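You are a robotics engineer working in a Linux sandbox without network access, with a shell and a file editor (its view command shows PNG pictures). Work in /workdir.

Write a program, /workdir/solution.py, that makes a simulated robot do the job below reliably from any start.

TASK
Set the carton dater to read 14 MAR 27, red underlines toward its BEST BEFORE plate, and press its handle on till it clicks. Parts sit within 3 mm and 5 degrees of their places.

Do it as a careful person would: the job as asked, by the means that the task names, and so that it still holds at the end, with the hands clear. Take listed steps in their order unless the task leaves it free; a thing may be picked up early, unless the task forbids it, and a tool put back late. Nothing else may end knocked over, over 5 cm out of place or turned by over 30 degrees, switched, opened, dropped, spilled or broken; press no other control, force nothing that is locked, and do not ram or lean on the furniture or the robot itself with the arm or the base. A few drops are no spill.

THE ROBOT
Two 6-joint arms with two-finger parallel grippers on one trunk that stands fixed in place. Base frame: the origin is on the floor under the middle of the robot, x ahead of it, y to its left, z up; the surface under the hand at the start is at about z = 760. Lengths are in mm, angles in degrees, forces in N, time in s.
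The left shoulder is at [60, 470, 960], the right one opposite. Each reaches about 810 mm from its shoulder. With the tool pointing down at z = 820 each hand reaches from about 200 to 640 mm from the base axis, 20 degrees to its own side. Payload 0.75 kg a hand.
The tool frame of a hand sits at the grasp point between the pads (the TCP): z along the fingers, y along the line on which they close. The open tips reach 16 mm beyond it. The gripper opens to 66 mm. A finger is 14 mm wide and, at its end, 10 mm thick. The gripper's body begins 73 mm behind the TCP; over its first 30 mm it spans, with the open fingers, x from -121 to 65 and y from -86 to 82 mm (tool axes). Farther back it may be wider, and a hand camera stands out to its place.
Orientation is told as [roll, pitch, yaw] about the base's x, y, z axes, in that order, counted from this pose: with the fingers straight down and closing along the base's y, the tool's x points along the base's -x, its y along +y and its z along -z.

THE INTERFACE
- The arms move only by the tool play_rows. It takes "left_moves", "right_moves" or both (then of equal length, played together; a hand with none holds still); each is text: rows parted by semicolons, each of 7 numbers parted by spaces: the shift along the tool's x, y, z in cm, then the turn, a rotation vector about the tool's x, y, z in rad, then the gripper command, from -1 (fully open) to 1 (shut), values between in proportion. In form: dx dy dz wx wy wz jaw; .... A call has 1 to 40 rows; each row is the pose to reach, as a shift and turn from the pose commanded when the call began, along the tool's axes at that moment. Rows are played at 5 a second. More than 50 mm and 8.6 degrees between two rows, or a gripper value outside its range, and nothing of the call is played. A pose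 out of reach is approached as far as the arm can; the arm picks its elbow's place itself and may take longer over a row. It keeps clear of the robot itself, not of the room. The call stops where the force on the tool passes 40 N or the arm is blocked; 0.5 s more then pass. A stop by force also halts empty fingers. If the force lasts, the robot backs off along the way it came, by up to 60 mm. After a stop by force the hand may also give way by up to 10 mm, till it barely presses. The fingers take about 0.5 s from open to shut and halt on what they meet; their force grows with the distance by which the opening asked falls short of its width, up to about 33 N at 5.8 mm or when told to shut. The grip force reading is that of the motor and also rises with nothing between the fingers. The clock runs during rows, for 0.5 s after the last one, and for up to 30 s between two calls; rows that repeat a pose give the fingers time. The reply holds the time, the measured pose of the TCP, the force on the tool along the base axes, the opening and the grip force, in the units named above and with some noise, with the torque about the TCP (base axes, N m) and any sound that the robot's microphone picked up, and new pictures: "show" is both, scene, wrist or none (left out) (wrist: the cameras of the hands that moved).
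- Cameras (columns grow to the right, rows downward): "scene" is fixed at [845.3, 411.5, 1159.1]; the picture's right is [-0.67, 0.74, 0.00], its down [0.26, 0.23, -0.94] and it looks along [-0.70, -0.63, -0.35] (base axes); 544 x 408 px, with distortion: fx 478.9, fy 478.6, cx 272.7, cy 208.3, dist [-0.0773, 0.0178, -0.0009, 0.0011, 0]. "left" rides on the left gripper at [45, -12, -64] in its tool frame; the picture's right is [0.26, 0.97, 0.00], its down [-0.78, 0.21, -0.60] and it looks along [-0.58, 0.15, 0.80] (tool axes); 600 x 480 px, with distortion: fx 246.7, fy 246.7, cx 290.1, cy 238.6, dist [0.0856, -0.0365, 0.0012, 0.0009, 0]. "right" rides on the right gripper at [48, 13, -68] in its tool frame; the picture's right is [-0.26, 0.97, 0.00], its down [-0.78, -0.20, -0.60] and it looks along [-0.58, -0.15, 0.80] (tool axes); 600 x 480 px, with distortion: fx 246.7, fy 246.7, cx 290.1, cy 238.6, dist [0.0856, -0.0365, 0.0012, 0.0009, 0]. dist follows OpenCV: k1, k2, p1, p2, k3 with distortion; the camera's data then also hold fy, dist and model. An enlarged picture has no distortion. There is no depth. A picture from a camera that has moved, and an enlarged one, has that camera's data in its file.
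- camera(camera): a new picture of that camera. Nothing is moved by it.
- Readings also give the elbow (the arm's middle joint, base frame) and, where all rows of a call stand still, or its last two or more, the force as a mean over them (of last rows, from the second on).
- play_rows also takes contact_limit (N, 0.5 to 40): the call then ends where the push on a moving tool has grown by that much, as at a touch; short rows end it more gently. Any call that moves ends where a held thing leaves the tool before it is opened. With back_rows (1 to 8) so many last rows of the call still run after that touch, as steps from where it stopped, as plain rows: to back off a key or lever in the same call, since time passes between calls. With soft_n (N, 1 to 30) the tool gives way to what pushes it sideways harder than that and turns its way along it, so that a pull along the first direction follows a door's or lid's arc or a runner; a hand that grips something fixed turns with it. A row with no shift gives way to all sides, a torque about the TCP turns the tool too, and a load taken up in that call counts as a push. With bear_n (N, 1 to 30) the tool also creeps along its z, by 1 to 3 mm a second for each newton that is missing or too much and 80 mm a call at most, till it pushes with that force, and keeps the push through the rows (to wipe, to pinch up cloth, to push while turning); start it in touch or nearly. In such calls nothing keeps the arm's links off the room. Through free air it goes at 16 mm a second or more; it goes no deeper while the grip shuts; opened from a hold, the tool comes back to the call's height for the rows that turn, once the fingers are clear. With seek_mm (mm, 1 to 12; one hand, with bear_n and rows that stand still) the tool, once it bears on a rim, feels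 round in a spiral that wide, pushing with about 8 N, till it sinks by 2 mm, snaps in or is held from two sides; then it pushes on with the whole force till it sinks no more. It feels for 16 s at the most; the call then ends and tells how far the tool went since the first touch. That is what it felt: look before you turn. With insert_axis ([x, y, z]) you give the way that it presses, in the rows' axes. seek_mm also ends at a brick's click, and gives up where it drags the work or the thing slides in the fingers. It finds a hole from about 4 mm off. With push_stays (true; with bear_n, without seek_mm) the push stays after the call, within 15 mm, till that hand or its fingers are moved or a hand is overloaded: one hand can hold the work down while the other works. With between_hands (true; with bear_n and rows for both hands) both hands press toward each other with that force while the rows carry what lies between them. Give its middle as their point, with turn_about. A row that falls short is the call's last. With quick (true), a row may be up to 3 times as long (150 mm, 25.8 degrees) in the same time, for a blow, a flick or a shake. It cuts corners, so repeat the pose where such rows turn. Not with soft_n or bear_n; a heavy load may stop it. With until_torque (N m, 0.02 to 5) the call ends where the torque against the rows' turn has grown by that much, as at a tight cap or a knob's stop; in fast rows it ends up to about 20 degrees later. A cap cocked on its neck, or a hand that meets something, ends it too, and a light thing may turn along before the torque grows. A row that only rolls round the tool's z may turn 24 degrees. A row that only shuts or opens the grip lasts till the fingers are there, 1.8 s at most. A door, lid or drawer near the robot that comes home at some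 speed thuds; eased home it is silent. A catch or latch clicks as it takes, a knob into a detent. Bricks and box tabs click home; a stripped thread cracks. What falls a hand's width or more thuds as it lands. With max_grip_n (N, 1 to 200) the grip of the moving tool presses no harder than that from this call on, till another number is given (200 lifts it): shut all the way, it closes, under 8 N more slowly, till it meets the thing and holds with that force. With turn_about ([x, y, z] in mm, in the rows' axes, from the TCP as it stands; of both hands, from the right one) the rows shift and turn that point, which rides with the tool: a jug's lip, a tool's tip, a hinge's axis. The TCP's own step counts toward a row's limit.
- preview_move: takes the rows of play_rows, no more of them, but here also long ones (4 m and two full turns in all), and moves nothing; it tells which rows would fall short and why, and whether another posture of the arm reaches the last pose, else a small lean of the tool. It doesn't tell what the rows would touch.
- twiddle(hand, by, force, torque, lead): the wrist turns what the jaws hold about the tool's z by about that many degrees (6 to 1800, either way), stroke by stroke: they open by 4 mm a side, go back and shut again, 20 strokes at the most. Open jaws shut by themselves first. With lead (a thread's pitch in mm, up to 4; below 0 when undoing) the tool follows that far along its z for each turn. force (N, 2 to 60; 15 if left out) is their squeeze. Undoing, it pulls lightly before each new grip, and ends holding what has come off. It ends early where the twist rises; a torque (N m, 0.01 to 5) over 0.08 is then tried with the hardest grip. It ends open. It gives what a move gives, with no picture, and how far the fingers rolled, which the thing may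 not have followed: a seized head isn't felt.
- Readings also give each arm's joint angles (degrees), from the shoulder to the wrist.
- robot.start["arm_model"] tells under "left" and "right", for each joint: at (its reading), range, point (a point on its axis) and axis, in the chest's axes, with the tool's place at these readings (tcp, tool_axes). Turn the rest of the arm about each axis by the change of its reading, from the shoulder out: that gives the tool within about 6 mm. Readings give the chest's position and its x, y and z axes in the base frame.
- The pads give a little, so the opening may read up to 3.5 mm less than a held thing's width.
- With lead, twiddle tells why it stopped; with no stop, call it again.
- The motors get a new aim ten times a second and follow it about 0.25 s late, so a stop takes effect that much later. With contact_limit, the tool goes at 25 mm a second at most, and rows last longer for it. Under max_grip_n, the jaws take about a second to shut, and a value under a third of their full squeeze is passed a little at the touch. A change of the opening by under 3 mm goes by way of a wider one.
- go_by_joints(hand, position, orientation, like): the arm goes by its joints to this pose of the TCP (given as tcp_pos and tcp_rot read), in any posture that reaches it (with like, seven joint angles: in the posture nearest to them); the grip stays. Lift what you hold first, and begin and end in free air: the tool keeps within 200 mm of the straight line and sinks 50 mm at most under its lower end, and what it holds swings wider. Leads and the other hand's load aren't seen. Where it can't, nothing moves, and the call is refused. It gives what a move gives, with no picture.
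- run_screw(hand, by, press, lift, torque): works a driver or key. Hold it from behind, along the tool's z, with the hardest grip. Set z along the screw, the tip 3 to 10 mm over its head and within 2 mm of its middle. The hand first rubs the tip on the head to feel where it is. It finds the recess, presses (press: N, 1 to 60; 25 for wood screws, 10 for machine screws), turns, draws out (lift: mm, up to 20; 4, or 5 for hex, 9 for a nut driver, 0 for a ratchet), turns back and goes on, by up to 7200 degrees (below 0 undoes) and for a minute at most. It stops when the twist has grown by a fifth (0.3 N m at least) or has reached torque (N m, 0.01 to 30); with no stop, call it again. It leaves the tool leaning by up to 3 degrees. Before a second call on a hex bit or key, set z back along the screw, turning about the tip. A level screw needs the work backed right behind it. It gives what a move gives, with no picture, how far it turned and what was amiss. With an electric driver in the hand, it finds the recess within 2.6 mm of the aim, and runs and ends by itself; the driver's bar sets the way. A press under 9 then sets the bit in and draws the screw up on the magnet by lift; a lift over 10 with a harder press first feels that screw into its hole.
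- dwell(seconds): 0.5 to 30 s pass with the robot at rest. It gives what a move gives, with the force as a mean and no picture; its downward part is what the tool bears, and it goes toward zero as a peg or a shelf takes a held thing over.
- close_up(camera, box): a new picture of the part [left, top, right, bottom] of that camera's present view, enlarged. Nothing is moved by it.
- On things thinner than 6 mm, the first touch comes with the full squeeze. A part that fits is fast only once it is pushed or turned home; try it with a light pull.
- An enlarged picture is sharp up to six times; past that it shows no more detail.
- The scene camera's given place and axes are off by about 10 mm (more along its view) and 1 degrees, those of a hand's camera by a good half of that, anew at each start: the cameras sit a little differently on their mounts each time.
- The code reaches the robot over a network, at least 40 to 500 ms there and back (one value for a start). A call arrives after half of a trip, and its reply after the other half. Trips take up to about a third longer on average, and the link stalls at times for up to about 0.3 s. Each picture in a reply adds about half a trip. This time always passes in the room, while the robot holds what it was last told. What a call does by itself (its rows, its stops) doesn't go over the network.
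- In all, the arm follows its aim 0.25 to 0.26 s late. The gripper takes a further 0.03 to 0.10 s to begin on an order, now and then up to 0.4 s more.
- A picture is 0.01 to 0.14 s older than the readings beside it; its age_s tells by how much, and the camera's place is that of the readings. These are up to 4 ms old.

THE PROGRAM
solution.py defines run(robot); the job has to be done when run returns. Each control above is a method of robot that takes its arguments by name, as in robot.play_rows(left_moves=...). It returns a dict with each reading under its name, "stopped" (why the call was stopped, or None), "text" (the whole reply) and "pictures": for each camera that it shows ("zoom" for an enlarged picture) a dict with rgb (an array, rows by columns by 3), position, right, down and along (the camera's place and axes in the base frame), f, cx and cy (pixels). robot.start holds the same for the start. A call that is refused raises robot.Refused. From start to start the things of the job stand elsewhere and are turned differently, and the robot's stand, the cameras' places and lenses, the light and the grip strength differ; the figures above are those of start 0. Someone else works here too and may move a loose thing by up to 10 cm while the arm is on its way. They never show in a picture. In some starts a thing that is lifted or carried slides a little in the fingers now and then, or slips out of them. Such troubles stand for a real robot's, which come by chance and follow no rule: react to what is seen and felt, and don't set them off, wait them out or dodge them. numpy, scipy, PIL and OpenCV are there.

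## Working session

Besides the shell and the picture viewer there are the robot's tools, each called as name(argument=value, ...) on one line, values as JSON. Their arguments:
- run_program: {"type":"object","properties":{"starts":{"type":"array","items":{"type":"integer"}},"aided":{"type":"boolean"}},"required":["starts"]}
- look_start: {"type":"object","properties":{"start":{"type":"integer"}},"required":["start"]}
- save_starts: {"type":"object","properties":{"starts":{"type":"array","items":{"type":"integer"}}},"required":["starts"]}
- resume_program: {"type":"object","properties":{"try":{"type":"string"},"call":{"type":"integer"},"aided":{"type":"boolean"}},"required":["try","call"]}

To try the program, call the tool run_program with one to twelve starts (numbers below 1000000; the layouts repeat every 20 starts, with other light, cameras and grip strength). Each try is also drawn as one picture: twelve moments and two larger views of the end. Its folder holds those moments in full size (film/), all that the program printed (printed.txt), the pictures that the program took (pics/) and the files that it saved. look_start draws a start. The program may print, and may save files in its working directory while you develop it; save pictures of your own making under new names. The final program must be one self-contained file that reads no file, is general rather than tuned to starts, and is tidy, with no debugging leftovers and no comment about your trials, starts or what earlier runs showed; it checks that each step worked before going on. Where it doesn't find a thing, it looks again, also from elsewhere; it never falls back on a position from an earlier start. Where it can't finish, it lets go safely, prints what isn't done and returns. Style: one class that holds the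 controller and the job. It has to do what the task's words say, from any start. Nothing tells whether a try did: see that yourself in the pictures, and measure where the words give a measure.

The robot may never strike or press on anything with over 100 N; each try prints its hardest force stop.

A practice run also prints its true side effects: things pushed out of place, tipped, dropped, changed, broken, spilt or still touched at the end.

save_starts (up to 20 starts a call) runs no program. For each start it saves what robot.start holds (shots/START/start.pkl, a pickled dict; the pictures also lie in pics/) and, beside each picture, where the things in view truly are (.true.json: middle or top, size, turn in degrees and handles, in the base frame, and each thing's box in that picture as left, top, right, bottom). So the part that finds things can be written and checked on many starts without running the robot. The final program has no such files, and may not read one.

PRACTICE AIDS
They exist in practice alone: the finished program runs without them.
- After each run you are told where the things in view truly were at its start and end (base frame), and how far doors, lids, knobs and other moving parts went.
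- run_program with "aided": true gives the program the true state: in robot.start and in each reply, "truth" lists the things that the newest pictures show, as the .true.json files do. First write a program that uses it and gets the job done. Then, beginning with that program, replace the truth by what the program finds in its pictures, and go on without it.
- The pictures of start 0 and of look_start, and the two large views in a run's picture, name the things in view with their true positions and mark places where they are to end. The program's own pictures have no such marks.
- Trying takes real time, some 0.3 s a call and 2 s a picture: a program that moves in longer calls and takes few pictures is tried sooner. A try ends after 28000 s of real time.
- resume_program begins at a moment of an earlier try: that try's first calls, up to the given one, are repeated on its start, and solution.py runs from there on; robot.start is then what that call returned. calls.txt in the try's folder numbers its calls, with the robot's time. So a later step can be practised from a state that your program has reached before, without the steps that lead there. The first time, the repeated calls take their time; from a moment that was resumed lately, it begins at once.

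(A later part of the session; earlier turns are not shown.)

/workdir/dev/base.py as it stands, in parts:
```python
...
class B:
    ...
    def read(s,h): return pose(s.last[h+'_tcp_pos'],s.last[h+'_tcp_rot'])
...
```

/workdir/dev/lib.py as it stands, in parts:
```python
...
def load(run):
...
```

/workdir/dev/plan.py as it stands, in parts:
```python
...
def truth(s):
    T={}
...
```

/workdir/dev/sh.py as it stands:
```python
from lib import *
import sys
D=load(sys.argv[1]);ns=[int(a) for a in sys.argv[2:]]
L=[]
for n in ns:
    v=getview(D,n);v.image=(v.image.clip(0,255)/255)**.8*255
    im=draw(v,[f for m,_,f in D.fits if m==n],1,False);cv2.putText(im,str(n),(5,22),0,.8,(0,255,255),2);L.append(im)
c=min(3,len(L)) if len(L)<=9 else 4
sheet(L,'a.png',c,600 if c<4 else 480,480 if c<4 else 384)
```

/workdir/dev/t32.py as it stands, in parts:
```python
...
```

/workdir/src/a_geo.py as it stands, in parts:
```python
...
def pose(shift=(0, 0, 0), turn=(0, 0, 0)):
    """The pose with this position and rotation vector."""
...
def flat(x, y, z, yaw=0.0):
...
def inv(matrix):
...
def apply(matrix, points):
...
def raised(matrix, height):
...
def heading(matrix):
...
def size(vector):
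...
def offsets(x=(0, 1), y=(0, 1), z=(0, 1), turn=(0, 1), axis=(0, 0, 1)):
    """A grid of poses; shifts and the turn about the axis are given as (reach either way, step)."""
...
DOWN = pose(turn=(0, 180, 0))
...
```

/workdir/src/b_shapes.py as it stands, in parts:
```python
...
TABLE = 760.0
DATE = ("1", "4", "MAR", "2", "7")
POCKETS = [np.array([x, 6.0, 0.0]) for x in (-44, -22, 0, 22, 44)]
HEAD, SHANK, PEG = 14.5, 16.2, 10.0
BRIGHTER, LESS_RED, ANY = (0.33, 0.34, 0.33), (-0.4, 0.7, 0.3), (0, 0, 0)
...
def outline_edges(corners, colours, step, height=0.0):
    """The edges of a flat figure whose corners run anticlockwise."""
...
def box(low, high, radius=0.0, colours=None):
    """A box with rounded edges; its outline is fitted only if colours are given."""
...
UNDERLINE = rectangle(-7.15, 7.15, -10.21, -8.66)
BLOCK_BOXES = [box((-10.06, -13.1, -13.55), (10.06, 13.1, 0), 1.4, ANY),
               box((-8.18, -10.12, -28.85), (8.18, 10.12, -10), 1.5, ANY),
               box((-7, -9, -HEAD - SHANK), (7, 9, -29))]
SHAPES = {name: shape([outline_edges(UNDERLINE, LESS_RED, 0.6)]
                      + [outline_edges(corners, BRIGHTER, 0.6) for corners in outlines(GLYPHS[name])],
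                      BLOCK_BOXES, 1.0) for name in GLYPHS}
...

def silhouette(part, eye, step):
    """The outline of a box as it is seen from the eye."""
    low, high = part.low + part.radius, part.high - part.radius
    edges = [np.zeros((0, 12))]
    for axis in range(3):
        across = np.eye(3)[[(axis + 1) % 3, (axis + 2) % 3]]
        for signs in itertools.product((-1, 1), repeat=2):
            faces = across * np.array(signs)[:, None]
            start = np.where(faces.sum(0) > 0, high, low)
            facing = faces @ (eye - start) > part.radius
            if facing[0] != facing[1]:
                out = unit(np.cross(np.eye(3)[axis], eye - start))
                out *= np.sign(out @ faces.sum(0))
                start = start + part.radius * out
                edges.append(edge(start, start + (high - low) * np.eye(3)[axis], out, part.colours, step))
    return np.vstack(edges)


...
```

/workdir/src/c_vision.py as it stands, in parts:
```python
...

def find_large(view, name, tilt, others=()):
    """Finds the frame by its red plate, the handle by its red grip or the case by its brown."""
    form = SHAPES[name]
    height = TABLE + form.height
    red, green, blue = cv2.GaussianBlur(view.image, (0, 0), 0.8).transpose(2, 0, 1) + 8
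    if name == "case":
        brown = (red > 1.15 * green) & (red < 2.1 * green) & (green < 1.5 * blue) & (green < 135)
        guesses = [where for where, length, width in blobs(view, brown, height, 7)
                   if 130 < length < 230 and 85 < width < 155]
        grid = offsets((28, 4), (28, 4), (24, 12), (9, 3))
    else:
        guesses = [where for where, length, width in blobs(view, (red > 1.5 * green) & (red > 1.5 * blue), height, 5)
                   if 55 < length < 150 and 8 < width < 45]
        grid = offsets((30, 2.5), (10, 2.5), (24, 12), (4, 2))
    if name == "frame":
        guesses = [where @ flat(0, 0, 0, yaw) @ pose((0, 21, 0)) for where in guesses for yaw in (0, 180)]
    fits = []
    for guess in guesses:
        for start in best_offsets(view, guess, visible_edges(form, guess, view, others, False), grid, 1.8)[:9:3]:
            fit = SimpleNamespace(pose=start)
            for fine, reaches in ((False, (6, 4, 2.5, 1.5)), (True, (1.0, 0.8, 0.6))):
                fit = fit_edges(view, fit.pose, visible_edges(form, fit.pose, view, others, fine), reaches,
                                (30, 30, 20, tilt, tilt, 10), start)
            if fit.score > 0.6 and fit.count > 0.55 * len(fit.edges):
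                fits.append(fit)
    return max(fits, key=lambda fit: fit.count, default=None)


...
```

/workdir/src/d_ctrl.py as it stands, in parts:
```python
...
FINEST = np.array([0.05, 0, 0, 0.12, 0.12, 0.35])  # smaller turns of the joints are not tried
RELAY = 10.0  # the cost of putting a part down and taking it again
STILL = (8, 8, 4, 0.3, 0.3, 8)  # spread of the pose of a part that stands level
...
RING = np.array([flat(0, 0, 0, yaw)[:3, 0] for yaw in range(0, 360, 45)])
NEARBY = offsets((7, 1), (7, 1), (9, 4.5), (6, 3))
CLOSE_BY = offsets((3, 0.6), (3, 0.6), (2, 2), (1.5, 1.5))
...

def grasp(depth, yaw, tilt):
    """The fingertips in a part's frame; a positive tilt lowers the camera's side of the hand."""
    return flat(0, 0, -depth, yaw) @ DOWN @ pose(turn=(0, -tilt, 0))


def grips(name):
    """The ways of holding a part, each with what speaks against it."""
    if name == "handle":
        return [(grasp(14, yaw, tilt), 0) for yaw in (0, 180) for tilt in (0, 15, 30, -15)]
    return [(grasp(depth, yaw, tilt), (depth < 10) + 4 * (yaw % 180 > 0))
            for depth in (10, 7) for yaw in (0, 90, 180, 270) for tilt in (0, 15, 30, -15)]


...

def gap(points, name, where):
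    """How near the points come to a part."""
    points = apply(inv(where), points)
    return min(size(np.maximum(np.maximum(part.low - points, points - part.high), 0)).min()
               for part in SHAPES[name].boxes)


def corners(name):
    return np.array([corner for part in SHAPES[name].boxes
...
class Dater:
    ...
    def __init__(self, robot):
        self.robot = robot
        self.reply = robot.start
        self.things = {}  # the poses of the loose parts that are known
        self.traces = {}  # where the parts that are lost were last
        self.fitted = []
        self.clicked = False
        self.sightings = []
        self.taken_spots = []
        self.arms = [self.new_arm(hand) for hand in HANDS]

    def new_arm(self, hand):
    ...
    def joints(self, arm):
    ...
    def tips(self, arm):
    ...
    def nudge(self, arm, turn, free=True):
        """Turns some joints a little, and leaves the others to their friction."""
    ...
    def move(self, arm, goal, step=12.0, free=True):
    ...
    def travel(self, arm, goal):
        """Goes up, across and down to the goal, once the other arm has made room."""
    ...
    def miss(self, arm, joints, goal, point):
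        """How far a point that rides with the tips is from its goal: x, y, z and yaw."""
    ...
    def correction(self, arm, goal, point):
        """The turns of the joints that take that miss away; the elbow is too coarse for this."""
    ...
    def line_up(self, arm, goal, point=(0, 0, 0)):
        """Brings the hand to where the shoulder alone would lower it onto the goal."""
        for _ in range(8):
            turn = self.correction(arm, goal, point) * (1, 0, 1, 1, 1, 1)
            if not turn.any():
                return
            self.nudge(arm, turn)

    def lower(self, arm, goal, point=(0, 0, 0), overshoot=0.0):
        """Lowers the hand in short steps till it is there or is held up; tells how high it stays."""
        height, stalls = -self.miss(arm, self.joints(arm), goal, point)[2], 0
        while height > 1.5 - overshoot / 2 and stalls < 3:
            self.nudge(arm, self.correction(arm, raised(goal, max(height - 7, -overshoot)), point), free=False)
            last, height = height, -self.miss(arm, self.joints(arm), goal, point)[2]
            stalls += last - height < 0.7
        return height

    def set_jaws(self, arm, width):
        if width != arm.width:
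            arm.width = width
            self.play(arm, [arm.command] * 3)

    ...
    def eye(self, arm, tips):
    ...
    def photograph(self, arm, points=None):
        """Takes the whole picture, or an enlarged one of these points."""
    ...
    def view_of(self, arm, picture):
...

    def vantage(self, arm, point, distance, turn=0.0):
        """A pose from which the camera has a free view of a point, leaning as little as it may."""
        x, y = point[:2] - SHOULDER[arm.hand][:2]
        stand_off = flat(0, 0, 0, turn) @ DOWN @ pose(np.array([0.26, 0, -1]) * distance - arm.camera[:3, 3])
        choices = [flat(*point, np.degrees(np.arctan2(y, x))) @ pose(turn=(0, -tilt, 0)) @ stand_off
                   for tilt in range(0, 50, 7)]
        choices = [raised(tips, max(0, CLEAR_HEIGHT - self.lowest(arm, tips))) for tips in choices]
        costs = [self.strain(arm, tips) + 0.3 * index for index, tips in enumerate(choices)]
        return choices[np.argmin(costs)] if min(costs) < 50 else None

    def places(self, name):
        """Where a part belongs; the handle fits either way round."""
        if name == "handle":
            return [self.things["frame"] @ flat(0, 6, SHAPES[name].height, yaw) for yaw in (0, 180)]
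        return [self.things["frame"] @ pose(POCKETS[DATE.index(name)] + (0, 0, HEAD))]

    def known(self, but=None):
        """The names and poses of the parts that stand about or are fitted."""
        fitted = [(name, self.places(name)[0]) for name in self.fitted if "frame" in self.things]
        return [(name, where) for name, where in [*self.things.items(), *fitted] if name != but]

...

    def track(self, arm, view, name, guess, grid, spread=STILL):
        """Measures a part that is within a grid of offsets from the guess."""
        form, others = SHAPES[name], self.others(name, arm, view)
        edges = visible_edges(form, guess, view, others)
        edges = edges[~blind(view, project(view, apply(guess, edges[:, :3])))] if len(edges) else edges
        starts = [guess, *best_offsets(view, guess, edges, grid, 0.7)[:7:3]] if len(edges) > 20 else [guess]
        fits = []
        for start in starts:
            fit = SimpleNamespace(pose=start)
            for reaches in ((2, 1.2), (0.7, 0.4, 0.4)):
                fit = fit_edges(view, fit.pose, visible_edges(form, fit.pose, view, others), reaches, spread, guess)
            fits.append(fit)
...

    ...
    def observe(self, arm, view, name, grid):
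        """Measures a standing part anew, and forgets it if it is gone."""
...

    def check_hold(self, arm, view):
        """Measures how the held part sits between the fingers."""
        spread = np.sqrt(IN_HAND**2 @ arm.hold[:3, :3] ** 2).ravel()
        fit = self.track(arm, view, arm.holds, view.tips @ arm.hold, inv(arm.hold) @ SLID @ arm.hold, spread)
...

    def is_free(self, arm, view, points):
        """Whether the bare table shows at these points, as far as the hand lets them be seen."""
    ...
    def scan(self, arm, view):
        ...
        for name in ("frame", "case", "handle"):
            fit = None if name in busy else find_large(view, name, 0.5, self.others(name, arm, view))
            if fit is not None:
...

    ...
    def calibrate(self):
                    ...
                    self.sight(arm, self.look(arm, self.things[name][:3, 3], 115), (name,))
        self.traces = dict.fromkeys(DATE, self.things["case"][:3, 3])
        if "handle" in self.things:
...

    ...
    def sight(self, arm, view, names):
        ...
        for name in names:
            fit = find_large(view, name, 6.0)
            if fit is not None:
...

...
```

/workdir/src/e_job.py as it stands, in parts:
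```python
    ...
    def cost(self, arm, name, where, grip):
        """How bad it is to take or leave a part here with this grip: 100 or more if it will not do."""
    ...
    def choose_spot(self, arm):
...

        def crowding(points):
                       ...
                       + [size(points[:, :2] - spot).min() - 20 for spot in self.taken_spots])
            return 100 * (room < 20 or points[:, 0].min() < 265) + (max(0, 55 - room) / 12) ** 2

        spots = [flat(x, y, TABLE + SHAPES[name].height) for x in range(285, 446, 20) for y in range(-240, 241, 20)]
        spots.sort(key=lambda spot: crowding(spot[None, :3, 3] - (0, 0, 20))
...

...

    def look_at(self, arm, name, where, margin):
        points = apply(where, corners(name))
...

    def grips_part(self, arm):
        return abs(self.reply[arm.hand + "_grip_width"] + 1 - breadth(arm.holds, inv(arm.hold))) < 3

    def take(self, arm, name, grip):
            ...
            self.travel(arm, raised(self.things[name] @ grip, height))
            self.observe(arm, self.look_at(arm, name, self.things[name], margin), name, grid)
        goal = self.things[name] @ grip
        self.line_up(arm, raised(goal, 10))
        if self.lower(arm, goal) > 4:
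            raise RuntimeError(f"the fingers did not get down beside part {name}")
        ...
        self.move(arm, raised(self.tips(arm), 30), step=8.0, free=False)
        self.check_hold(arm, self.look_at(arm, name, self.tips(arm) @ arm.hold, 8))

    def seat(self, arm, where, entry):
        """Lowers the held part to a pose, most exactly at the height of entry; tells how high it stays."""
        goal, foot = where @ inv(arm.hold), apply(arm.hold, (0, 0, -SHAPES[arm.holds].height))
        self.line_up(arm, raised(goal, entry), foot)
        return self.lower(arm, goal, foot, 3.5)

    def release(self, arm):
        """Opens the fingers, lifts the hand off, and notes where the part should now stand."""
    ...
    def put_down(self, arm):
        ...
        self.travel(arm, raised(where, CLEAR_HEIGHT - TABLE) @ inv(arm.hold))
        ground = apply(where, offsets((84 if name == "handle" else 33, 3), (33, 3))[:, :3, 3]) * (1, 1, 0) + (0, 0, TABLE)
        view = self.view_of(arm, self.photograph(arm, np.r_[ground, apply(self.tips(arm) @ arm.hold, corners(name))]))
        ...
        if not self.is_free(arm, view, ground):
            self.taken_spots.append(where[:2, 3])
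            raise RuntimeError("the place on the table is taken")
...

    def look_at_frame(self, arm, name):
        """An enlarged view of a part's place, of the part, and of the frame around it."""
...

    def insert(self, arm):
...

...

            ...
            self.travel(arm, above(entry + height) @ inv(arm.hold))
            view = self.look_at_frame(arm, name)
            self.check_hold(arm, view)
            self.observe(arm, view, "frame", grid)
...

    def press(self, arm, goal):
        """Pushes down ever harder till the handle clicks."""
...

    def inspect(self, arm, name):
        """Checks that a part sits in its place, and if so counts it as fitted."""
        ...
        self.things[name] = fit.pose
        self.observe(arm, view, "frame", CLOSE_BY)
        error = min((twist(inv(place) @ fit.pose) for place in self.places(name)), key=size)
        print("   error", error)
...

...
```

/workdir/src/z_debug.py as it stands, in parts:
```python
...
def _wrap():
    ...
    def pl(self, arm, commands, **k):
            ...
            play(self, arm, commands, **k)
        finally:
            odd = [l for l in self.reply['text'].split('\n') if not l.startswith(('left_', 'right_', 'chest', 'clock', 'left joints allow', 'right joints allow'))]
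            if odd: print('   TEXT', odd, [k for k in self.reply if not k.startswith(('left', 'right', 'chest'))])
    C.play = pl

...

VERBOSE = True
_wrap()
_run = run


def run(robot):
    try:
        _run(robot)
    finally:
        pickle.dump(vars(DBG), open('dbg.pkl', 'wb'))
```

```bash
cd /workdir/dev; grep -n -A14 ">> take \['right', 'handle'" ../runs/013_start0/printed.txt | grep pic | cut -c1-170; grep -A8 "730.2 >> insert" ../runs/013_start0/printed.txt | cut -c1-170; grep -B3 "table is taken" ../runs/013_start2/printed.txt | cut -c1-170
```

```text
416-  pic 67 track handle score 0.96 n 287 moved [ 1.27 -0.07 -0.92  0.37  0.14  0.06] at [ 369.7  -317.91  827.18] 63.0
418-  pic 68 track handle score 0.95 n 265 moved [ 0.43  0.   -0.31  0.32  0.18 -0.  ] at [ 369.9  -317.53  826.86] 63.0
427-  pic 69 track handle score 0.97 n 169 moved [ 0.79 -0.39 -0.17  0.72  0.37  0.16] at [ 369.21 -318.23  856.17] 63.2
730.2 >> insert ['right']
   mv 736.4 r 17 d [ 52.45 192.46  22.1 ] err [-0.21 -0.29  1.13] dq [ 0.01 -0.   -0.22 -0.05  0.41  0.11] 
  pic 70 track handle score 0.90 n 101 moved [-0.    0.01  2.69 -0.2   0.33  0.09] at [ 421.72 -125.47  882.04] 71.5
  pic 70 track frame score 0.00 n 0 moved [0. 0. 0. 0. 0. 0.] at [ 427.15 -128.07  777.24] 71.6
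Trouble: part frame is not where it was expected
736.4 >> recover []
   mv 739.8 r 4 d [-0.    0.   30.69] err [-1.58 -1.3  -3.4 ] dq [ 0.01  0.14  0.43  0.01 -0.08  0.06] ('F', [-0.1, 0.0, -1.4])
739.8 >> search ['frame']
   mv 744.5 r 16 d [ -79.77 -252.48   65.89] err [-1.03  0.62  0.08] dq [ 0.17 -0.09  0.08  0.    0.1   0.14] 
191.5 >> choose_spot ['left']
   mv 200.8 l 25 d [-127.8  -165.3    49.52] err [ 0.15 -0.12  3.57] dq [ 0.04 -0.28 -0.2  -0.08  0.35  0.04] 
  pic 26 track 1 score 0.93 n 217 moved [ 0.03 -0.    0.01  0.35  0.02  0.13] at [285.89  -0.66 879.31] -179.8
Trouble: the place on the table is taken
--
200.8 >> choose_spot ['left']
   mv 208.1 l 18 d [ 0.21 79.68 -3.58] err [ 0.83 -1.16 -1.59] dq [ 0.04  0.4  -0.33 -0.06 -0.03  0.11] 
  pic 27 track 1 score 0.94 n 219 moved [ 0.25  0.   -0.4   0.33  0.06  0.07] at [286.23  78.66 873.58] -89.9
Trouble: the place on the table is taken
```

```bash
cd /workdir/dev; python sh.py 013_start0 68 69 70 71 72 73; cp a.png b.png; python sh.py 013_start2 26 27 28; python -c "
import cv2,numpy as np
a=cv2.imread('a.png');b=cv2.imread('b.png');cv2.imwrite('a.png',cv2.resize(np.vstack([b,a]),None,fx=.8,fy=.8,interpolation=cv2.INTER_AREA))"
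```

```text
(no output)
```

View /workdir/dev/a.png

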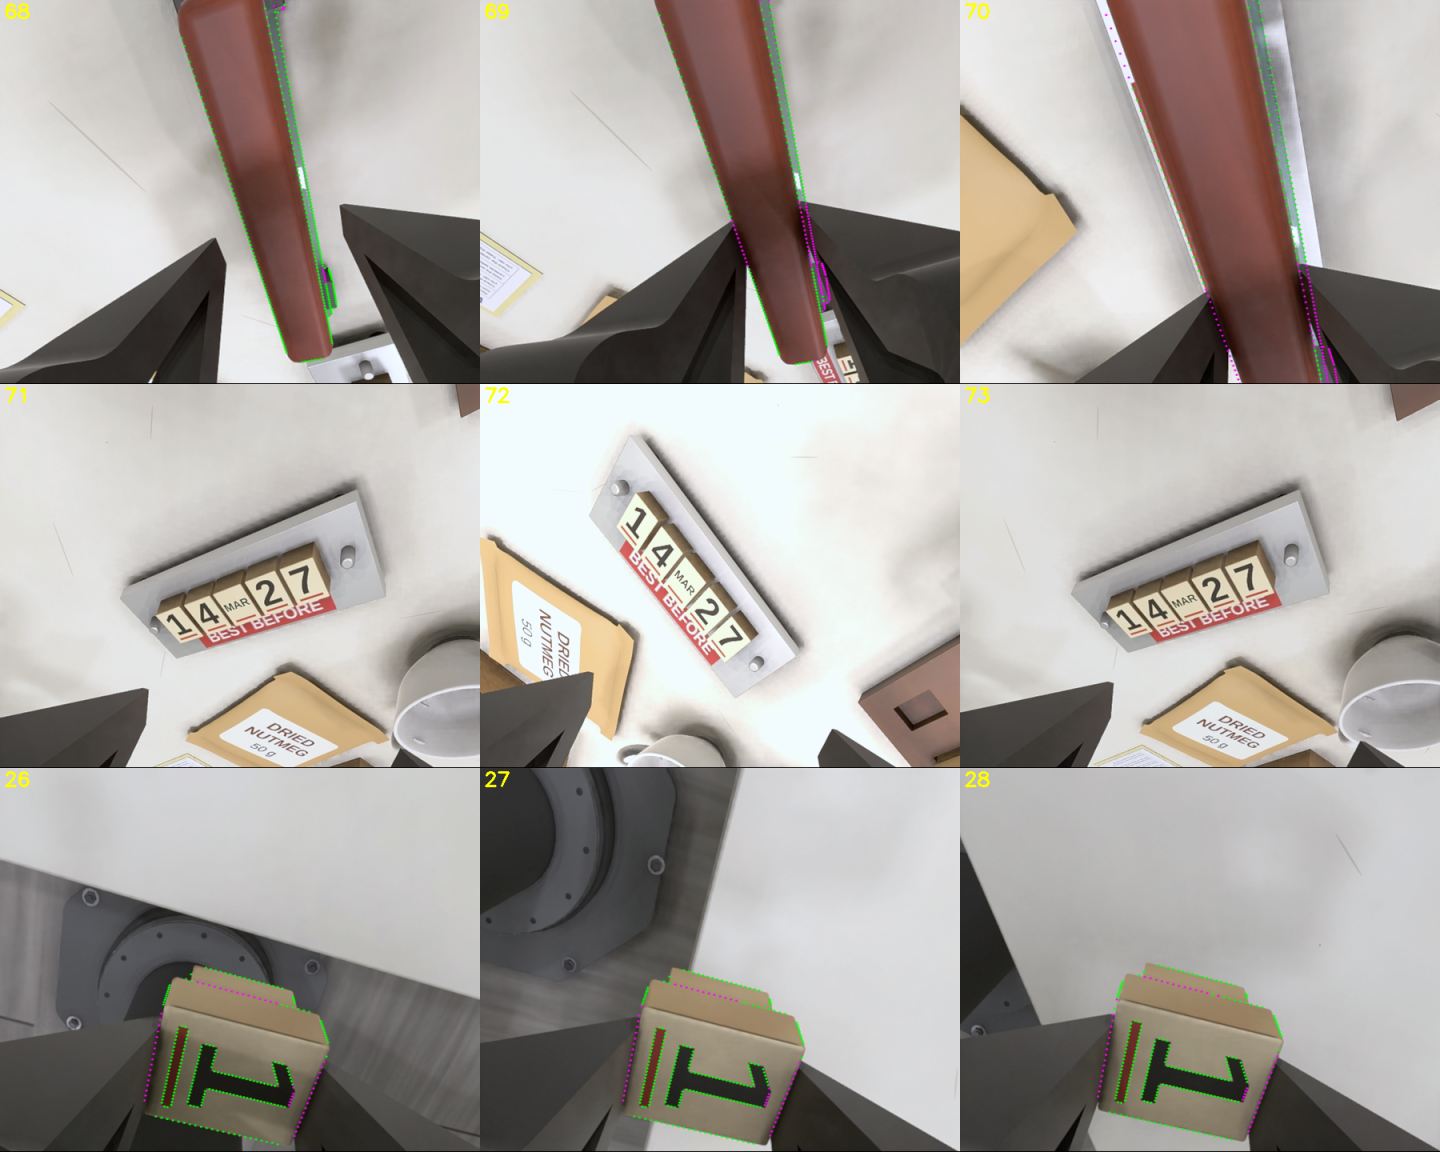

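```bash
cd /workdir/dev; cat plan.py; python - <<'E'
import json,glob,os
for s in range(20):
    fs=glob.glob(f'/workdir/shots/{s}/pics/*.true.json')+glob.glob(f'/workdir/shots/{s}/*.true.json')
    T={}
    for f in fs:
        d=json.load(open(f))
        for t in (d if isinstance(d,list) else d.get('things',d)):
            T[t['name']]=t
    print(s,{k[:9]:[round(x) for x in (v.get('middle') or v.get('top'))[:2]] for k,v in T.items() if 'block' not in k and 'backing' not in k})
E
```

```text
import sys,pickle,json,glob,time
exec(''.join(open('/workdir/src/'+f).read() for f in('a_geo.py','b_shapes.py','c_vision.py','d_ctrl.py','e_job.py')))
np.set_printoptions(precision=0,suppress=True,linewidth=200)
NM={'dater frame':'frame','dater handle':'handle','type case':'case','march block':'MAR','may block':'MAY','digit one block':'1','digit two block':'2','digit three block':'3','digit four block':'4','digit seven block':'7','digit nine block':'9'}
def truth(s):
    T={}
    for f in glob.glob(f'/workdir/shots/{s}/pics/*.true.json'):
        for t in json.load(open(f))['things']:
            if t['name'] in NM: n=NM[t['name']];T[n]=flat(*t['centre'][:2],778 if n=='frame' else t['foot_top_z'][1],t['yaw'])
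    return T
def dater(s):
    d=Dater(SimpleNamespace(start=pickle.load(open(f'/workdir/shots/{s}/start.pkl','rb'))));d.things=truth(s);return d
def gs(g): return 'y%d t%d d%d'%(round(np.degrees(np.arctan2(-g[0,1],g[1,1])))%360,round(np.degrees(np.arcsin(-g[2,0]))),-g[2,3])
if __name__=='__main__':
  for s in (map(int,sys.argv[1:]) if sys.argv[1:] else [s for s in range(20) if s!=5]):
    d=dater(s);t0=time.time();print('==',s,'frame',d.things['frame'][:2,3],round(heading(d.things['frame'])),'handle',d.things['handle'][:2,3],round(heading(d.things['handle'])))
    for name in d.order()+('handle',):
        line=name+':'
        for leg in range(3):
            ways,limit=d.ways(name);way,c=d.best_way(name,d.things[name],ways)
            if way is None: line+=' NO WAY';break
            arm=way.arm;line+=' %s[%s] pick %.1f'%(arm.hand[0],gs(way.grip),d.cost(arm,name,d.things[name],way.grip));d.things.pop(name);arm.holds,arm.hold=name,inv(way.grip)
            if way.direct: line+=' fit %.1f'%d.fitting_cost(arm,name,way.grip);arm.holds=None;d.fitted.append(name);break
            w=d.choose_spot(arm);line+=' put %s %d %.1f'%(w[:2,3],heading(w),d.cost(arm,name,w,way.grip));d.things[name]=w;arm.holds=None
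        if name in('1','MAR','7','handle') or 'NO' in line or 'd7' in line: print('   ',line)
    print('    %.1fs'%(time.time()-t0))Traceback (most recent call last):
  File "<stdin>", line 9, in <module>
TypeError: 'NoneType' object is not subscriptable
```

```bash
cd /workdir/dev; python - <<'E'
import json,glob,os
from plan import *
for s in range(20):
    if s==5: continue
    T={}
    for f in glob.glob(f'/workdir/shots/{s}/pics/*.true.json'):
        for t in json.load(open(f))['things']: T[t['name']]=t
    P=truth(s);X=np.vstack([apply(P[n],corners(n)) for n in P if n in('frame','case','handle')])
    print(s,'x range',X[:,0].min().round(),X[:,0].max().round(),{k:(P[k][:2,3].round().astype(int).tolist(),round(heading(P[k]))) for k in('frame','case','handle') if k in P},{k[:7]:[round(x) for x in v['centre'][:2]] for k,v in T.items() if k.startswith(('waybill','sealed'))})
E
```

```text
0 x range 321.0 483.0 {'frame': ([430, -130], 72), 'case': ([401, 109], -106), 'handle': ([373, -317], -117)} {'sealed ': [575, -235], 'waybill': [575, -420]}
1 x range 271.0 467.0 {'frame': ([372, -107], 32), 'case': ([331, 118], -89), 'handle': ([387, -416], -16)} {'waybill': [575, -420], 'sealed ': [575, -235]}
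2 x range 345.0 538.0 {'frame': ([457, -97], -141), 'case': ([433, 197], -77), 'handle': ([425, -224], 166)} {'sealed ': [625, -85], 'waybill': [625, -270]}
3 x range 255.0 479.0 {'frame': ([432, 41], -77), 'case': ([347, 264], -117), 'handle': ([326, -152], 73)} {'sealed ': [575, -35], 'waybill': [575, -220]}
4 x range 292.0 481.0 {'frame': ([348, -55], -110), 'case': ([383, 151], -71), 'handle': ([404, -321], 30)} {'sealed ': [575, -135], 'waybill': [575, -320]}
6 x range 253.0 505.0 {'frame': ([290, -188], 85), 'case': ([362, 134], -71), 'handle': ([483, -224], -87)} {'sealed ': [575, -85]}
7 x range 307.0 450.0 {'frame': ([404, -82], -102), 'case': ([378, 221], -81), 'handle': ([365, -258], -119)} {'sealed ': [625, -85], 'waybill': [625, -270]}
8 x range 302.0 505.0 {'frame': ([350, 25], -76), 'case': ([442, 260], -87), 'handle': ([407, -161], 60)} {'sealed ': [625, -85], 'waybill': [625, -270]}
9 x range 274.0 510.0 {'frame': ([322, -118], 104), 'case': ([387, 89], -102), 'handle': ([436, -281], -144)} {'sealed ': [575, -235]}
10 x range 266.0 485.0 {'frame': ([423, -90], -78), 'case': ([390, 213], -59), 'handle': ([343, -272], -29)} {'sealed ': [575, -135], 'waybill': [575, -320]}
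11 x range 254.0 490.0 {'frame': ([331, -132], 46), 'case': ([379, 112], -51), 'handle': ([459, -164], -80)} {'sealed ': [575, -235], 'waybill': [575, -420]}
12 x range 308.0 567.0 {'frame': ([389, 163], 1), 'case': ([399, 346], -65), 'handle': ([488, -81], -157)} {'sealed ': [625, 15], 'waybill': [625, -170]}
13 x range 349.0 533.0 {'frame': ([448, -108], 159), 'case': ([414, 137], -85), 'handle': ([452, -330], -36)} {'sealed ': [625, -185], 'waybill': [625, -370]}
14 x range 299.0 483.0 {'frame': ([423, -51], -66), 'case': ([378, 172], -85), 'handle': ([379, -222], 166)} {'sealed ': [575, -135], 'waybill': [575, -320]}
15 x range 300.0 525.0 {'frame': ([428, -25], -15), 'case': ([436, 174], -66), 'handle': ([367, -245], -46)} {'sealed ': [625, -135], 'waybill': [625, -320]}
16 x range 305.0 558.0 {'frame': ([459, 45], 133), 'case': ([368, 294], -93), 'handle': ([479, -148], -23)} {}
17 x range 256.0 483.0 {'frame': ([327, -27], -54), 'case': ([412, 207], -99), 'handle': ([337, -218], -1)} {'sealed ': [575, -135], 'waybill': [575, -320]}
18 x range 254.0 483.0 {'frame': ([375, -170], 73), 'case': ([335, 174], -107), 'handle': ([404, 0], -176)} {'sealed ': [575, -135], 'waybill': [575, -320]}
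19 x range 246.0 461.0 {'frame': ([382, 8], 137), 'case': ([354, 251], -103), 'handle': ([295, -178], 65)} {'sealed ': [575, -35], 'waybill': [575, -220]}
```

```bash
cd /workdir/src; python - <<'E'
s=open('b_shapes.py').read()
s=s.replace('''def silhouette(part, eye, step):''','''def frame_with(names):
    """The shape of the frame with these blocks in it."""
    frame, head = SimpleNamespace(**vars(SHAPES["frame"])), BLOCK_BOXES[0]
    for seat in (POCKETS[DATE.index(name)] + (0, 0, HEAD) for name in names if name in DATE):
        frame.boxes = frame.boxes + [box(head.low + seat, head.high + seat)]
        frame.marks = np.r_[frame.marks, outline_edges(UNDERLINE + seat[:2], LESS_RED, 2.5, HEAD)]
    return frame


def silhouette(part, eye, step):''')
open('b_shapes.py','w').write(s)

s=open('c_vision.py').read()
s=s.replace("def find_large(view, name, tilt, others=()):","def find_large(view, name, form, tilt, others=()):").replace('''    form = SHAPES[name]
    height = TABLE + form.height
    red,''','''    height = TABLE + form.height
    red,''')
open('c_vision.py','w').write(s)

s=open('d_ctrl.py').read()
s=s.replace('''def gap(points, name, where):''','''def gap(points, form, where):''').replace('''               for part in SHAPES[name].boxes)


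def corners''','''               for part in form.boxes)


def corners''')
s=s.replace('''        return [(grasp(14, yaw, tilt), 0) for yaw in (0, 180) for tilt in (0, 15, 30, -15)]''','''        return [(grasp(14, yaw, tilt, 10), 0) for yaw in (0, 180) for tilt in (0, 15, 30, -15)]''')
s=s.replace('''def grasp(depth, yaw, tilt):
    """The fingertips in a part's frame; a positive tilt lowers the camera's side of the hand."""
    return flat(0, 0, -depth, yaw) @ DOWN @ pose(turn=(0, -tilt, 0))''','''def grasp(depth, yaw, tilt, shift=0):
    """The fingertips in a part's frame; shift and tilt go toward the camera's side of the hand."""
    return flat(0, 0, -depth, yaw) @ DOWN @ pose((shift, 0, 0), (0, -tilt, 0))''')
a=s.index("    def known(self");b=s.index("    def track(self")
s=s[:a]+'''    def form(self, name):
        return frame_with(self.fitted) if name == "frame" else SHAPES[name]

    def known(self, but=None):
        """The shapes and poses of the parts that stand about."""
        return [(self.form(name), where) for name, where in self.things.items() if name != but]

    def others(self, name, arm, view):
        """The parts that may hide a part in this view."""
        held = [] if arm.holds in (None, name) else [(SHAPES[arm.holds], view.tips @ arm.hold)]
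        return self.known(name) + held

'''+s[b:]
s=s.replace("form, others = SHAPES[name], self.others(name, arm, view)","form, others = self.form(name), self.others(name, arm, view)")
s=s.replace("find_large(view, name, 0.5, self.others(name, arm, view))","find_large(view, name, self.form(name), 0.5, self.others(name, arm, view))")
s=s.replace("find_large(view, name, 6.0)","find_large(view, name, SHAPES[name], 6.0)")
s=s.replace('''    def check_hold(self, arm, view):
        """Measures how the held part sits between the fingers."""
''','''    def check_hold(self, arm):
        """Measures how the held part sits between the fingers."""
        view = self.look_at(arm, corners(arm.holds), self.tips(arm) @ arm.hold, 8)
''')
s=s.replace('''    def vantage(self''','''    def look_at(self, arm, points, where, margin):
        """An enlarged view of some points of a part, with a margin around them."""
        points = apply(where, points)
        return self.view_of(arm, self.photograph(arm, np.vstack([points + shift for shift in margin * RING])))

    def vantage(self''')
a=s.index("    def lower(self");b=s.index("    def set_jaws(self")
s=s[:a]+'''    def lower(self, arm, goal, entry, point=(0, 0, 0), overshoot=0.0):
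        """Lowers the hand, most exactly at the height of entry, till it is at the goal or is held up.

        Tells how far above the goal it stays.
        """
        def step(to):
            return self.correction(arm, raised(goal, max(to, -overshoot)), point) * SHOULDER_ONLY

        def height():
            return -self.miss(arm, self.joints(arm), goal, point)[2]

        self.line_up(arm, raised(goal, entry), point)
        self.nudge(arm, step(entry - 5), free=False)
        stalls = 0
        while height() > 1.5 - overshoot / 2 and stalls < 3:
            last = height()
            sideways = self.correction(arm, raised(goal, last), point) * ~SHOULDER_ONLY
            self.nudge(arm, step(last - 4.5 - 1.5 * stalls) + sideways, free=False)
            stalls = stalls + 1 if last - height() < 0.7 else 0
        return height()

'''+s[b:]
s=s.replace("self.correction(arm, goal, point) * (1, 0, 1, 1, 1, 1)","self.correction(arm, goal, point) * ~SHOULDER_ONLY")
s=s.replace("RELAY = 10.0","SHOULDER_ONLY = np.arange(6) == 1\nRELAY = 10.0")
s=s.replace('''        self.taken_spots = []
''','''        self.taken_spots = []
        self.brink = None  # the table is known to reach this near to the robot
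''')
s=s.replace('''        self.traces = dict.fromkeys(DATE''','''        self.brink = min(apply(where, corners(name))[:, 0].min() for name, where in self.things.items())
        self.traces = dict.fromkeys(DATE''')
open('d_ctrl.py','w').write(s)

s=open('e_job.py').read()
s=s.replace("points[:, 0].min() < 265","points[:, 0].min() < self.brink - 5")
s=s.replace("for x in range(285, 446, 20) for y in range(-240, 241, 20)]","\n                 for x in np.arange(self.brink + 15, 460, 20) for y in range(-240, 241, 20)]").replace("height) \n","height)\n")
a=s.index("    def look_at(self");b=s.index("    def grips_part(self")
s=s[:a]+s[b:]
s=s.replace("self.look_at(arm, name, self.things[name], margin)","self.look_at(arm, corners(name), self.things[name], margin)")
s=s.replace('''        self.line_up(arm, raised(goal, 10))
        if self.lower(arm, goal) > 4:''','''        if self.lower(arm, goal, 8) > 4:''')
s=s.replace("self.check_hold(arm, self.look_at(arm, name, self.tips(arm) @ arm.hold, 8))","self.check_hold(arm)")
s=s.replace('''        goal, foot = where @ inv(arm.hold), apply(arm.hold, (0, 0, -SHAPES[arm.holds].height))
        self.line_up(arm, raised(goal, entry), foot)
        return self.lower(arm, goal, foot, 3.5)
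''','''        foot = apply(arm.hold, (0, 0, -SHAPES[arm.holds].height))
        return self.lower(arm, where @ inv(arm.hold), entry, foot, 3.5)
''')
a=s.index("        ground = apply(where");b=s.index("            self.taken_spots.append")
s=s[:a]+'''        self.check_hold(arm)
        ground = apply(where, offsets((84 if name == "handle" else 33, 3), (33, 3))[:, :3, 3]) * (1, 1, 0) + (0, 0, TABLE)
        if not self.is_free(arm, self.view_of(arm, self.photograph(arm, ground)), ground):
'''+s[b:]
a=s.index("    def look_at_frame(self");b=s.index("    def press(self")
s=s[:a]+'''    def aside(self, arm, name, tips):
        """The shift of the hand by which its camera sees the frame's plate past the handle."""
        across = self.things["frame"][:3, 1]
        offset = (self.eye(arm, tips) - tips)[:3, 3] @ across
        return pose(across * (name == "handle") * max(0, 14 + 1.5 * offset))

    def look_at_place(self, arm, name):
        """An enlarged view of a part's place and of the frame around it."""
        reach = 66 if name == "handle" else 42
        around = [(x, y, z) for x in (-reach, reach) for y in (-30, 18) for z in (0, HEAD)]
        return self.look_at(arm, around, self.things["frame"] @ pose((SEATS[name][0][0, 3], 0, 0)), 0)

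    def insert(self, arm):
        name = arm.holds
        entry = PEG if name == "handle" else SHANK
        index = np.argmin([self.cost(arm, name, place, inv(arm.hold))
                           + size(self.aside(arm, name, place @ inv(arm.hold))[:3, 3]) / 10 for place in self.places(name)])

        def above(height):
            return raised(self.places(name)[index], entry + height) @ inv(arm.hold)

        shift = self.aside(arm, name, above(0))
        self.travel(arm, shift @ above(26))
        self.check_hold(arm)
        self.observe(arm, self.look_at_place(arm, name), "frame", NEARBY)
        self.travel(arm, shift @ above(7))
        self.observe(arm, self.look_at_place(arm, name), "frame", CLOSE_BY)
        if size(shift[:3, 3]) > 2:
            self.move(arm, above(7))
        self.check_hold(arm)
        if self.seat(arm, self.places(name)[index], entry - 0.5) > entry - 4:
            raise RuntimeError(f"part {name} caught on the rim")
        if name == "handle":
            self.press(arm, above(-entry))
        self.release(arm)
        if size(shift[:3, 3]) > 2:
            self.move(arm, shift @ self.tips(arm))
        self.inspect(arm, name)

'''+s[b:]
s=s.replace('''        view = self.look_at_frame(arm, name)
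        fit = self.track''','''        view = self.look_at(arm, corners(name), self.things[name], 8)
        fit = self.track''').replace('''self.observe(arm, view, "frame", CLOSE_BY)
        error''','''self.observe(arm, self.look_at_place(arm, name), "frame", NEARBY)
        error''')
open('e_job.py','w').write(s)

s=open('d_ctrl.py').read()
a=s.index("    def places(self");b=s.index("    def form(self")
s=s[:a]+'''    def places(self, name):
        return [self.things["frame"] @ seat for seat in SEATS[name]]

'''+s[b:]
open('d_ctrl.py','w').write(s)
s=open('b_shapes.py').read()
s=s.replace('''], 1.5)


def frame_with''','''], 1.5)
SEATS = {name: [pose(pocket + (0, 0, HEAD))] for name, pocket in zip(DATE, POCKETS)}  # places in the frame
SEATS["handle"] = [flat(0, 6, SHAPES["handle"].height, yaw) for yaw in (0, 180)]


def frame_with''').replace("(POCKETS[DATE.index(name)] + (0, 0, HEAD) for name in names if name in DATE)","(SEATS[name][0][:3, 3] for name in names if name in DATE)")
open('b_shapes.py','w').write(s)

s=open('z_debug.py').read()
s=s.replace("VERBOSE = True\n",'''VERBOSE = True
_print = print
_LOG = []


def print(*a):
    line = ' '.join(str(x) for x in a); _LOG.append(line)
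    if line.startswith(('Trouble', 'Not done', 'The dater', '   TEXT')): _print(line[:230])


''').replace("    finally:\n        pickle.dump","    finally:\n        open('log.txt', 'w').write('\\n'.join(_LOG))\n        pickle.dump")
open('z_debug.py','w').write(s)
E
./build.sh z_debug.py; cd ../dev; sed -i 's/printed.txt/log.txt/' t32.py; sed -i 's/d.things=truth(s);return d/d.things=truth(s);d.brink=min(apply(w,corners(n))[:,0].min() for n,w in d.things.items());return d/' plan.py; python plan.py 2>&1 | cut -c1-150 | grep -v "    [0-9.]*s$" | grep -v " MAR:"
```

```text
1289 ../solution.py
== 0 frame [ 430. -130.] 72 handle [ 373. -317.] -117
    7: l[y0 t0 d10] pick 0.0 put [336. -20.] 59 0.9 r[y0 t0 d10] pick 0.0 fit 0.0
    1: l[y0 t0 d10] pick 0.0 put [336. -20.] 59 0.9 r[y0 t0 d10] pick 0.0 fit 0.0
    handle: r[y0 t0 d14] pick 0.0 fit 0.0
== 1 frame [ 372. -107.] 32 handle [ 387. -416.] -16
    7: l[y0 t0 d10] pick 0.0 put [286. -40.] 150 0.5 r[y0 t0 d10] pick 0.0 fit 0.0
    1: r[y180 t15 d10] pick 2.6 fit 2.0
    handle: r[y0 t0 d14] pick 0.0 fit 0.0
== 2 frame [457. -97.] -141 handle [ 425. -224.] 166
    1: l[y0 t0 d10] pick 0.0 put [360.  40.] -120 0.0 r[y180 t15 d10] pick 0.7 fit 0.8
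    7: l[y0 t0 d10] pick 0.0 put [360.   0.] 90 0.4 r[y180 t0 d10] pick 0.4 fit 0.0
    handle: r[y0 t0 d14] pick 0.0 fit 0.1
== 3 frame [432.  41.] -77 handle [ 326. -152.] 73
    7: l[y180 t-15 d10] pick 0.7 fit 1.3
    1: l[y0 t0 d10] pick 0.0 fit 0.0
    handle: r[y180 t30 d14] pick 3.7 fit 5.6
== 4 frame [348. -55.] -110 handle [ 404. -321.] 30
    1: l[y0 t15 d10] pick 0.7 fit 0.8
    7: l[y0 t0 d10] pick 0.0 put [307.  60.] -149 0.0 r[y180 t15 d10] pick 0.7 fit 0.8
    handle: r[y0 t0 d14] pick 0.0 fit 0.0
== 6 frame [ 290. -188.] 85 handle [ 483. -224.] -87
    7: l[y180 t30 d7] pick 3.8 fit 3.5
    1: l[y0 t0 d10] pick 0.0 put [268.   0.] 0 0.0 r[y0 t0 d10] pick 0.0 fit 0.0
    handle: r[y0 t0 d14] pick 0.0 fit 0.0
== 7 frame [404. -82.] -102 handle [ 365. -258.] -119
    1: l[y0 t30 d7] pick 3.1 fit 3.2
    7: l[y0 t0 d10] pick 0.0 put [322.   0.] 0 0.0 r[y180 t0 d10] pick 0.0 fit 0.0
    handle: r[y180 t0 d14] pick 0.0 fit 0.0
== 8 frame [350.  25.] -76 handle [ 407. -161.] 60
    7: l[y0 t15 d10] pick 0.7 fit 0.8
    1: l[y0 t0 d10] pick 0.0 fit 0.0
    handle: r[y0 t15 d14] pick 0.7 fit 0.7
== 9 frame [ 322. -118.] 104 handle [ 436. -281.] -144
    7: l[y180 t15 d10] pick 0.7 fit 0.9
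    1: r[y180 t15 d10] pick 2.6 fit 1.1
    handle: r[y180 t0 d14] pick 0.0 fit 0.0
== 10 frame [423. -90.] -78 handle [ 343. -272.] -29
    7: l[y0 t0 d10] pick 0.0 put [281.   0.] 0 0.0 r[y0 t0 d10] pick 0.0 fit 0.0
    4: l[y0 t30 d7] pick 3.7 fit 3.0
    1: l[y180 t-15 d10] pick 1.0 fit 3.9
    handle: r[y0 t0 d14] pick 0.0 fit 0.0
== 11 frame [ 331. -132.] 46 handle [ 459. -164.] -80
    7: l[y0 t0 d10] pick 0.0 put [269.   0.] 0 0.0 r[y0 t0 d10] pick 0.0 fit 0.0
    1: l[y0 t0 d10] pick 0.0 put [269.   0.] 0 0.0 r[y0 t0 d10] pick 0.0 fit 0.0
    handle: r[y0 t0 d14] pick 0.0 fit 0.0
== 12 frame [389. 163.] 1 handle [488. -81.] -157
    7: l[y0 t0 d10] pick 0.0 fit 0.0
    1: l[y0 t0 d10] pick 0.0 fit 0.0
    handle: r[y180 t15 d14] pick 0.7 put [323.   0.] -90 0.7 l[y0 t0 d14] pick 0.0 fit 0.0
== 13 frame [ 448. -108.] 159 handle [ 452. -330.] -36
    7: l[y0 t0 d10] pick 0.0 put [364.   0.] 90 0.6 r[y180 t0 d10] pick 0.6 fit 0.0
    1: l[y0 t0 d10] pick 0.0 put [364.   0.] 90 0.6 r[y180 t0 d10] pick 0.6 fit 0.1
    handle: r[y0 t0 d14] pick 0.0 fit 0.0
== 14 frame [423. -51.] -66 handle [ 379. -222.] 166
    7: l[y0 t30 d7] pick 2.9 fit 5.8
    2: l[y0 t30 d7] pick 2.8 fit 3.1
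    1: l[y0 t15 d10] pick 0.7 fit 0.8
    handle: r[y0 t15 d14] pick 0.7 fit 0.7
== 15 frame [428. -25.] -15 handle [ 367. -245.] -46
    1: l[y0 t15 d10] pick 0.7 fit 0.8
    7: l[y0 t30 d7] pick 3.8 fit 8.5
    handle: r[y0 t15 d14] pick 0.7 fit 2.7
== 16 frame [459.  45.] 133 handle [ 479. -148.] -23
    1: l[y180 t15 d10] pick 0.7 fit 3.8
    7: l[y180 t0 d10] pick 0.0 fit 0.0
    handle: r[y0 t0 d14] pick 0.0 put [320. -40.] 90 0.0 l[y180 t15 d14] pick 0.7 fit 0.7
== 17 frame [327. -27.] -54 handle [ 337. -218.] -1
    7: l[y0 t15 d10] pick 0.7 fit 1.2
    1: l[y0 t0 d10] pick 0.0 fit 0.0
    handle: r[y0 t0 d14] pick 0.0 fit 0.0
== 18 frame [ 375. -170.] 73 handle [404.   0.] -176
    7: l[y0 t0 d10] pick 0.0 put [269. -20.] 0 0.0 r[y0 t0 d10] pick 0.0 fit 0.0
    1: l[y0 t0 d10] pick 0.0 put [269. -20.] 0 0.0 r[y0 t0 d10] pick 0.0 fit 0.0
    handle: r[y180 t15 d14] pick 0.8 fit 0.7
== 19 frame [382.   8.] 137 handle [ 295. -178.] 65
    1: l[y180 t15 d10] pick 0.7 fit 1.3
    7: l[y180 t0 d10] pick 0.0 fit 0.0
    handle: r[y0 t-15 d14] pick 0.7 fit 3.5
```

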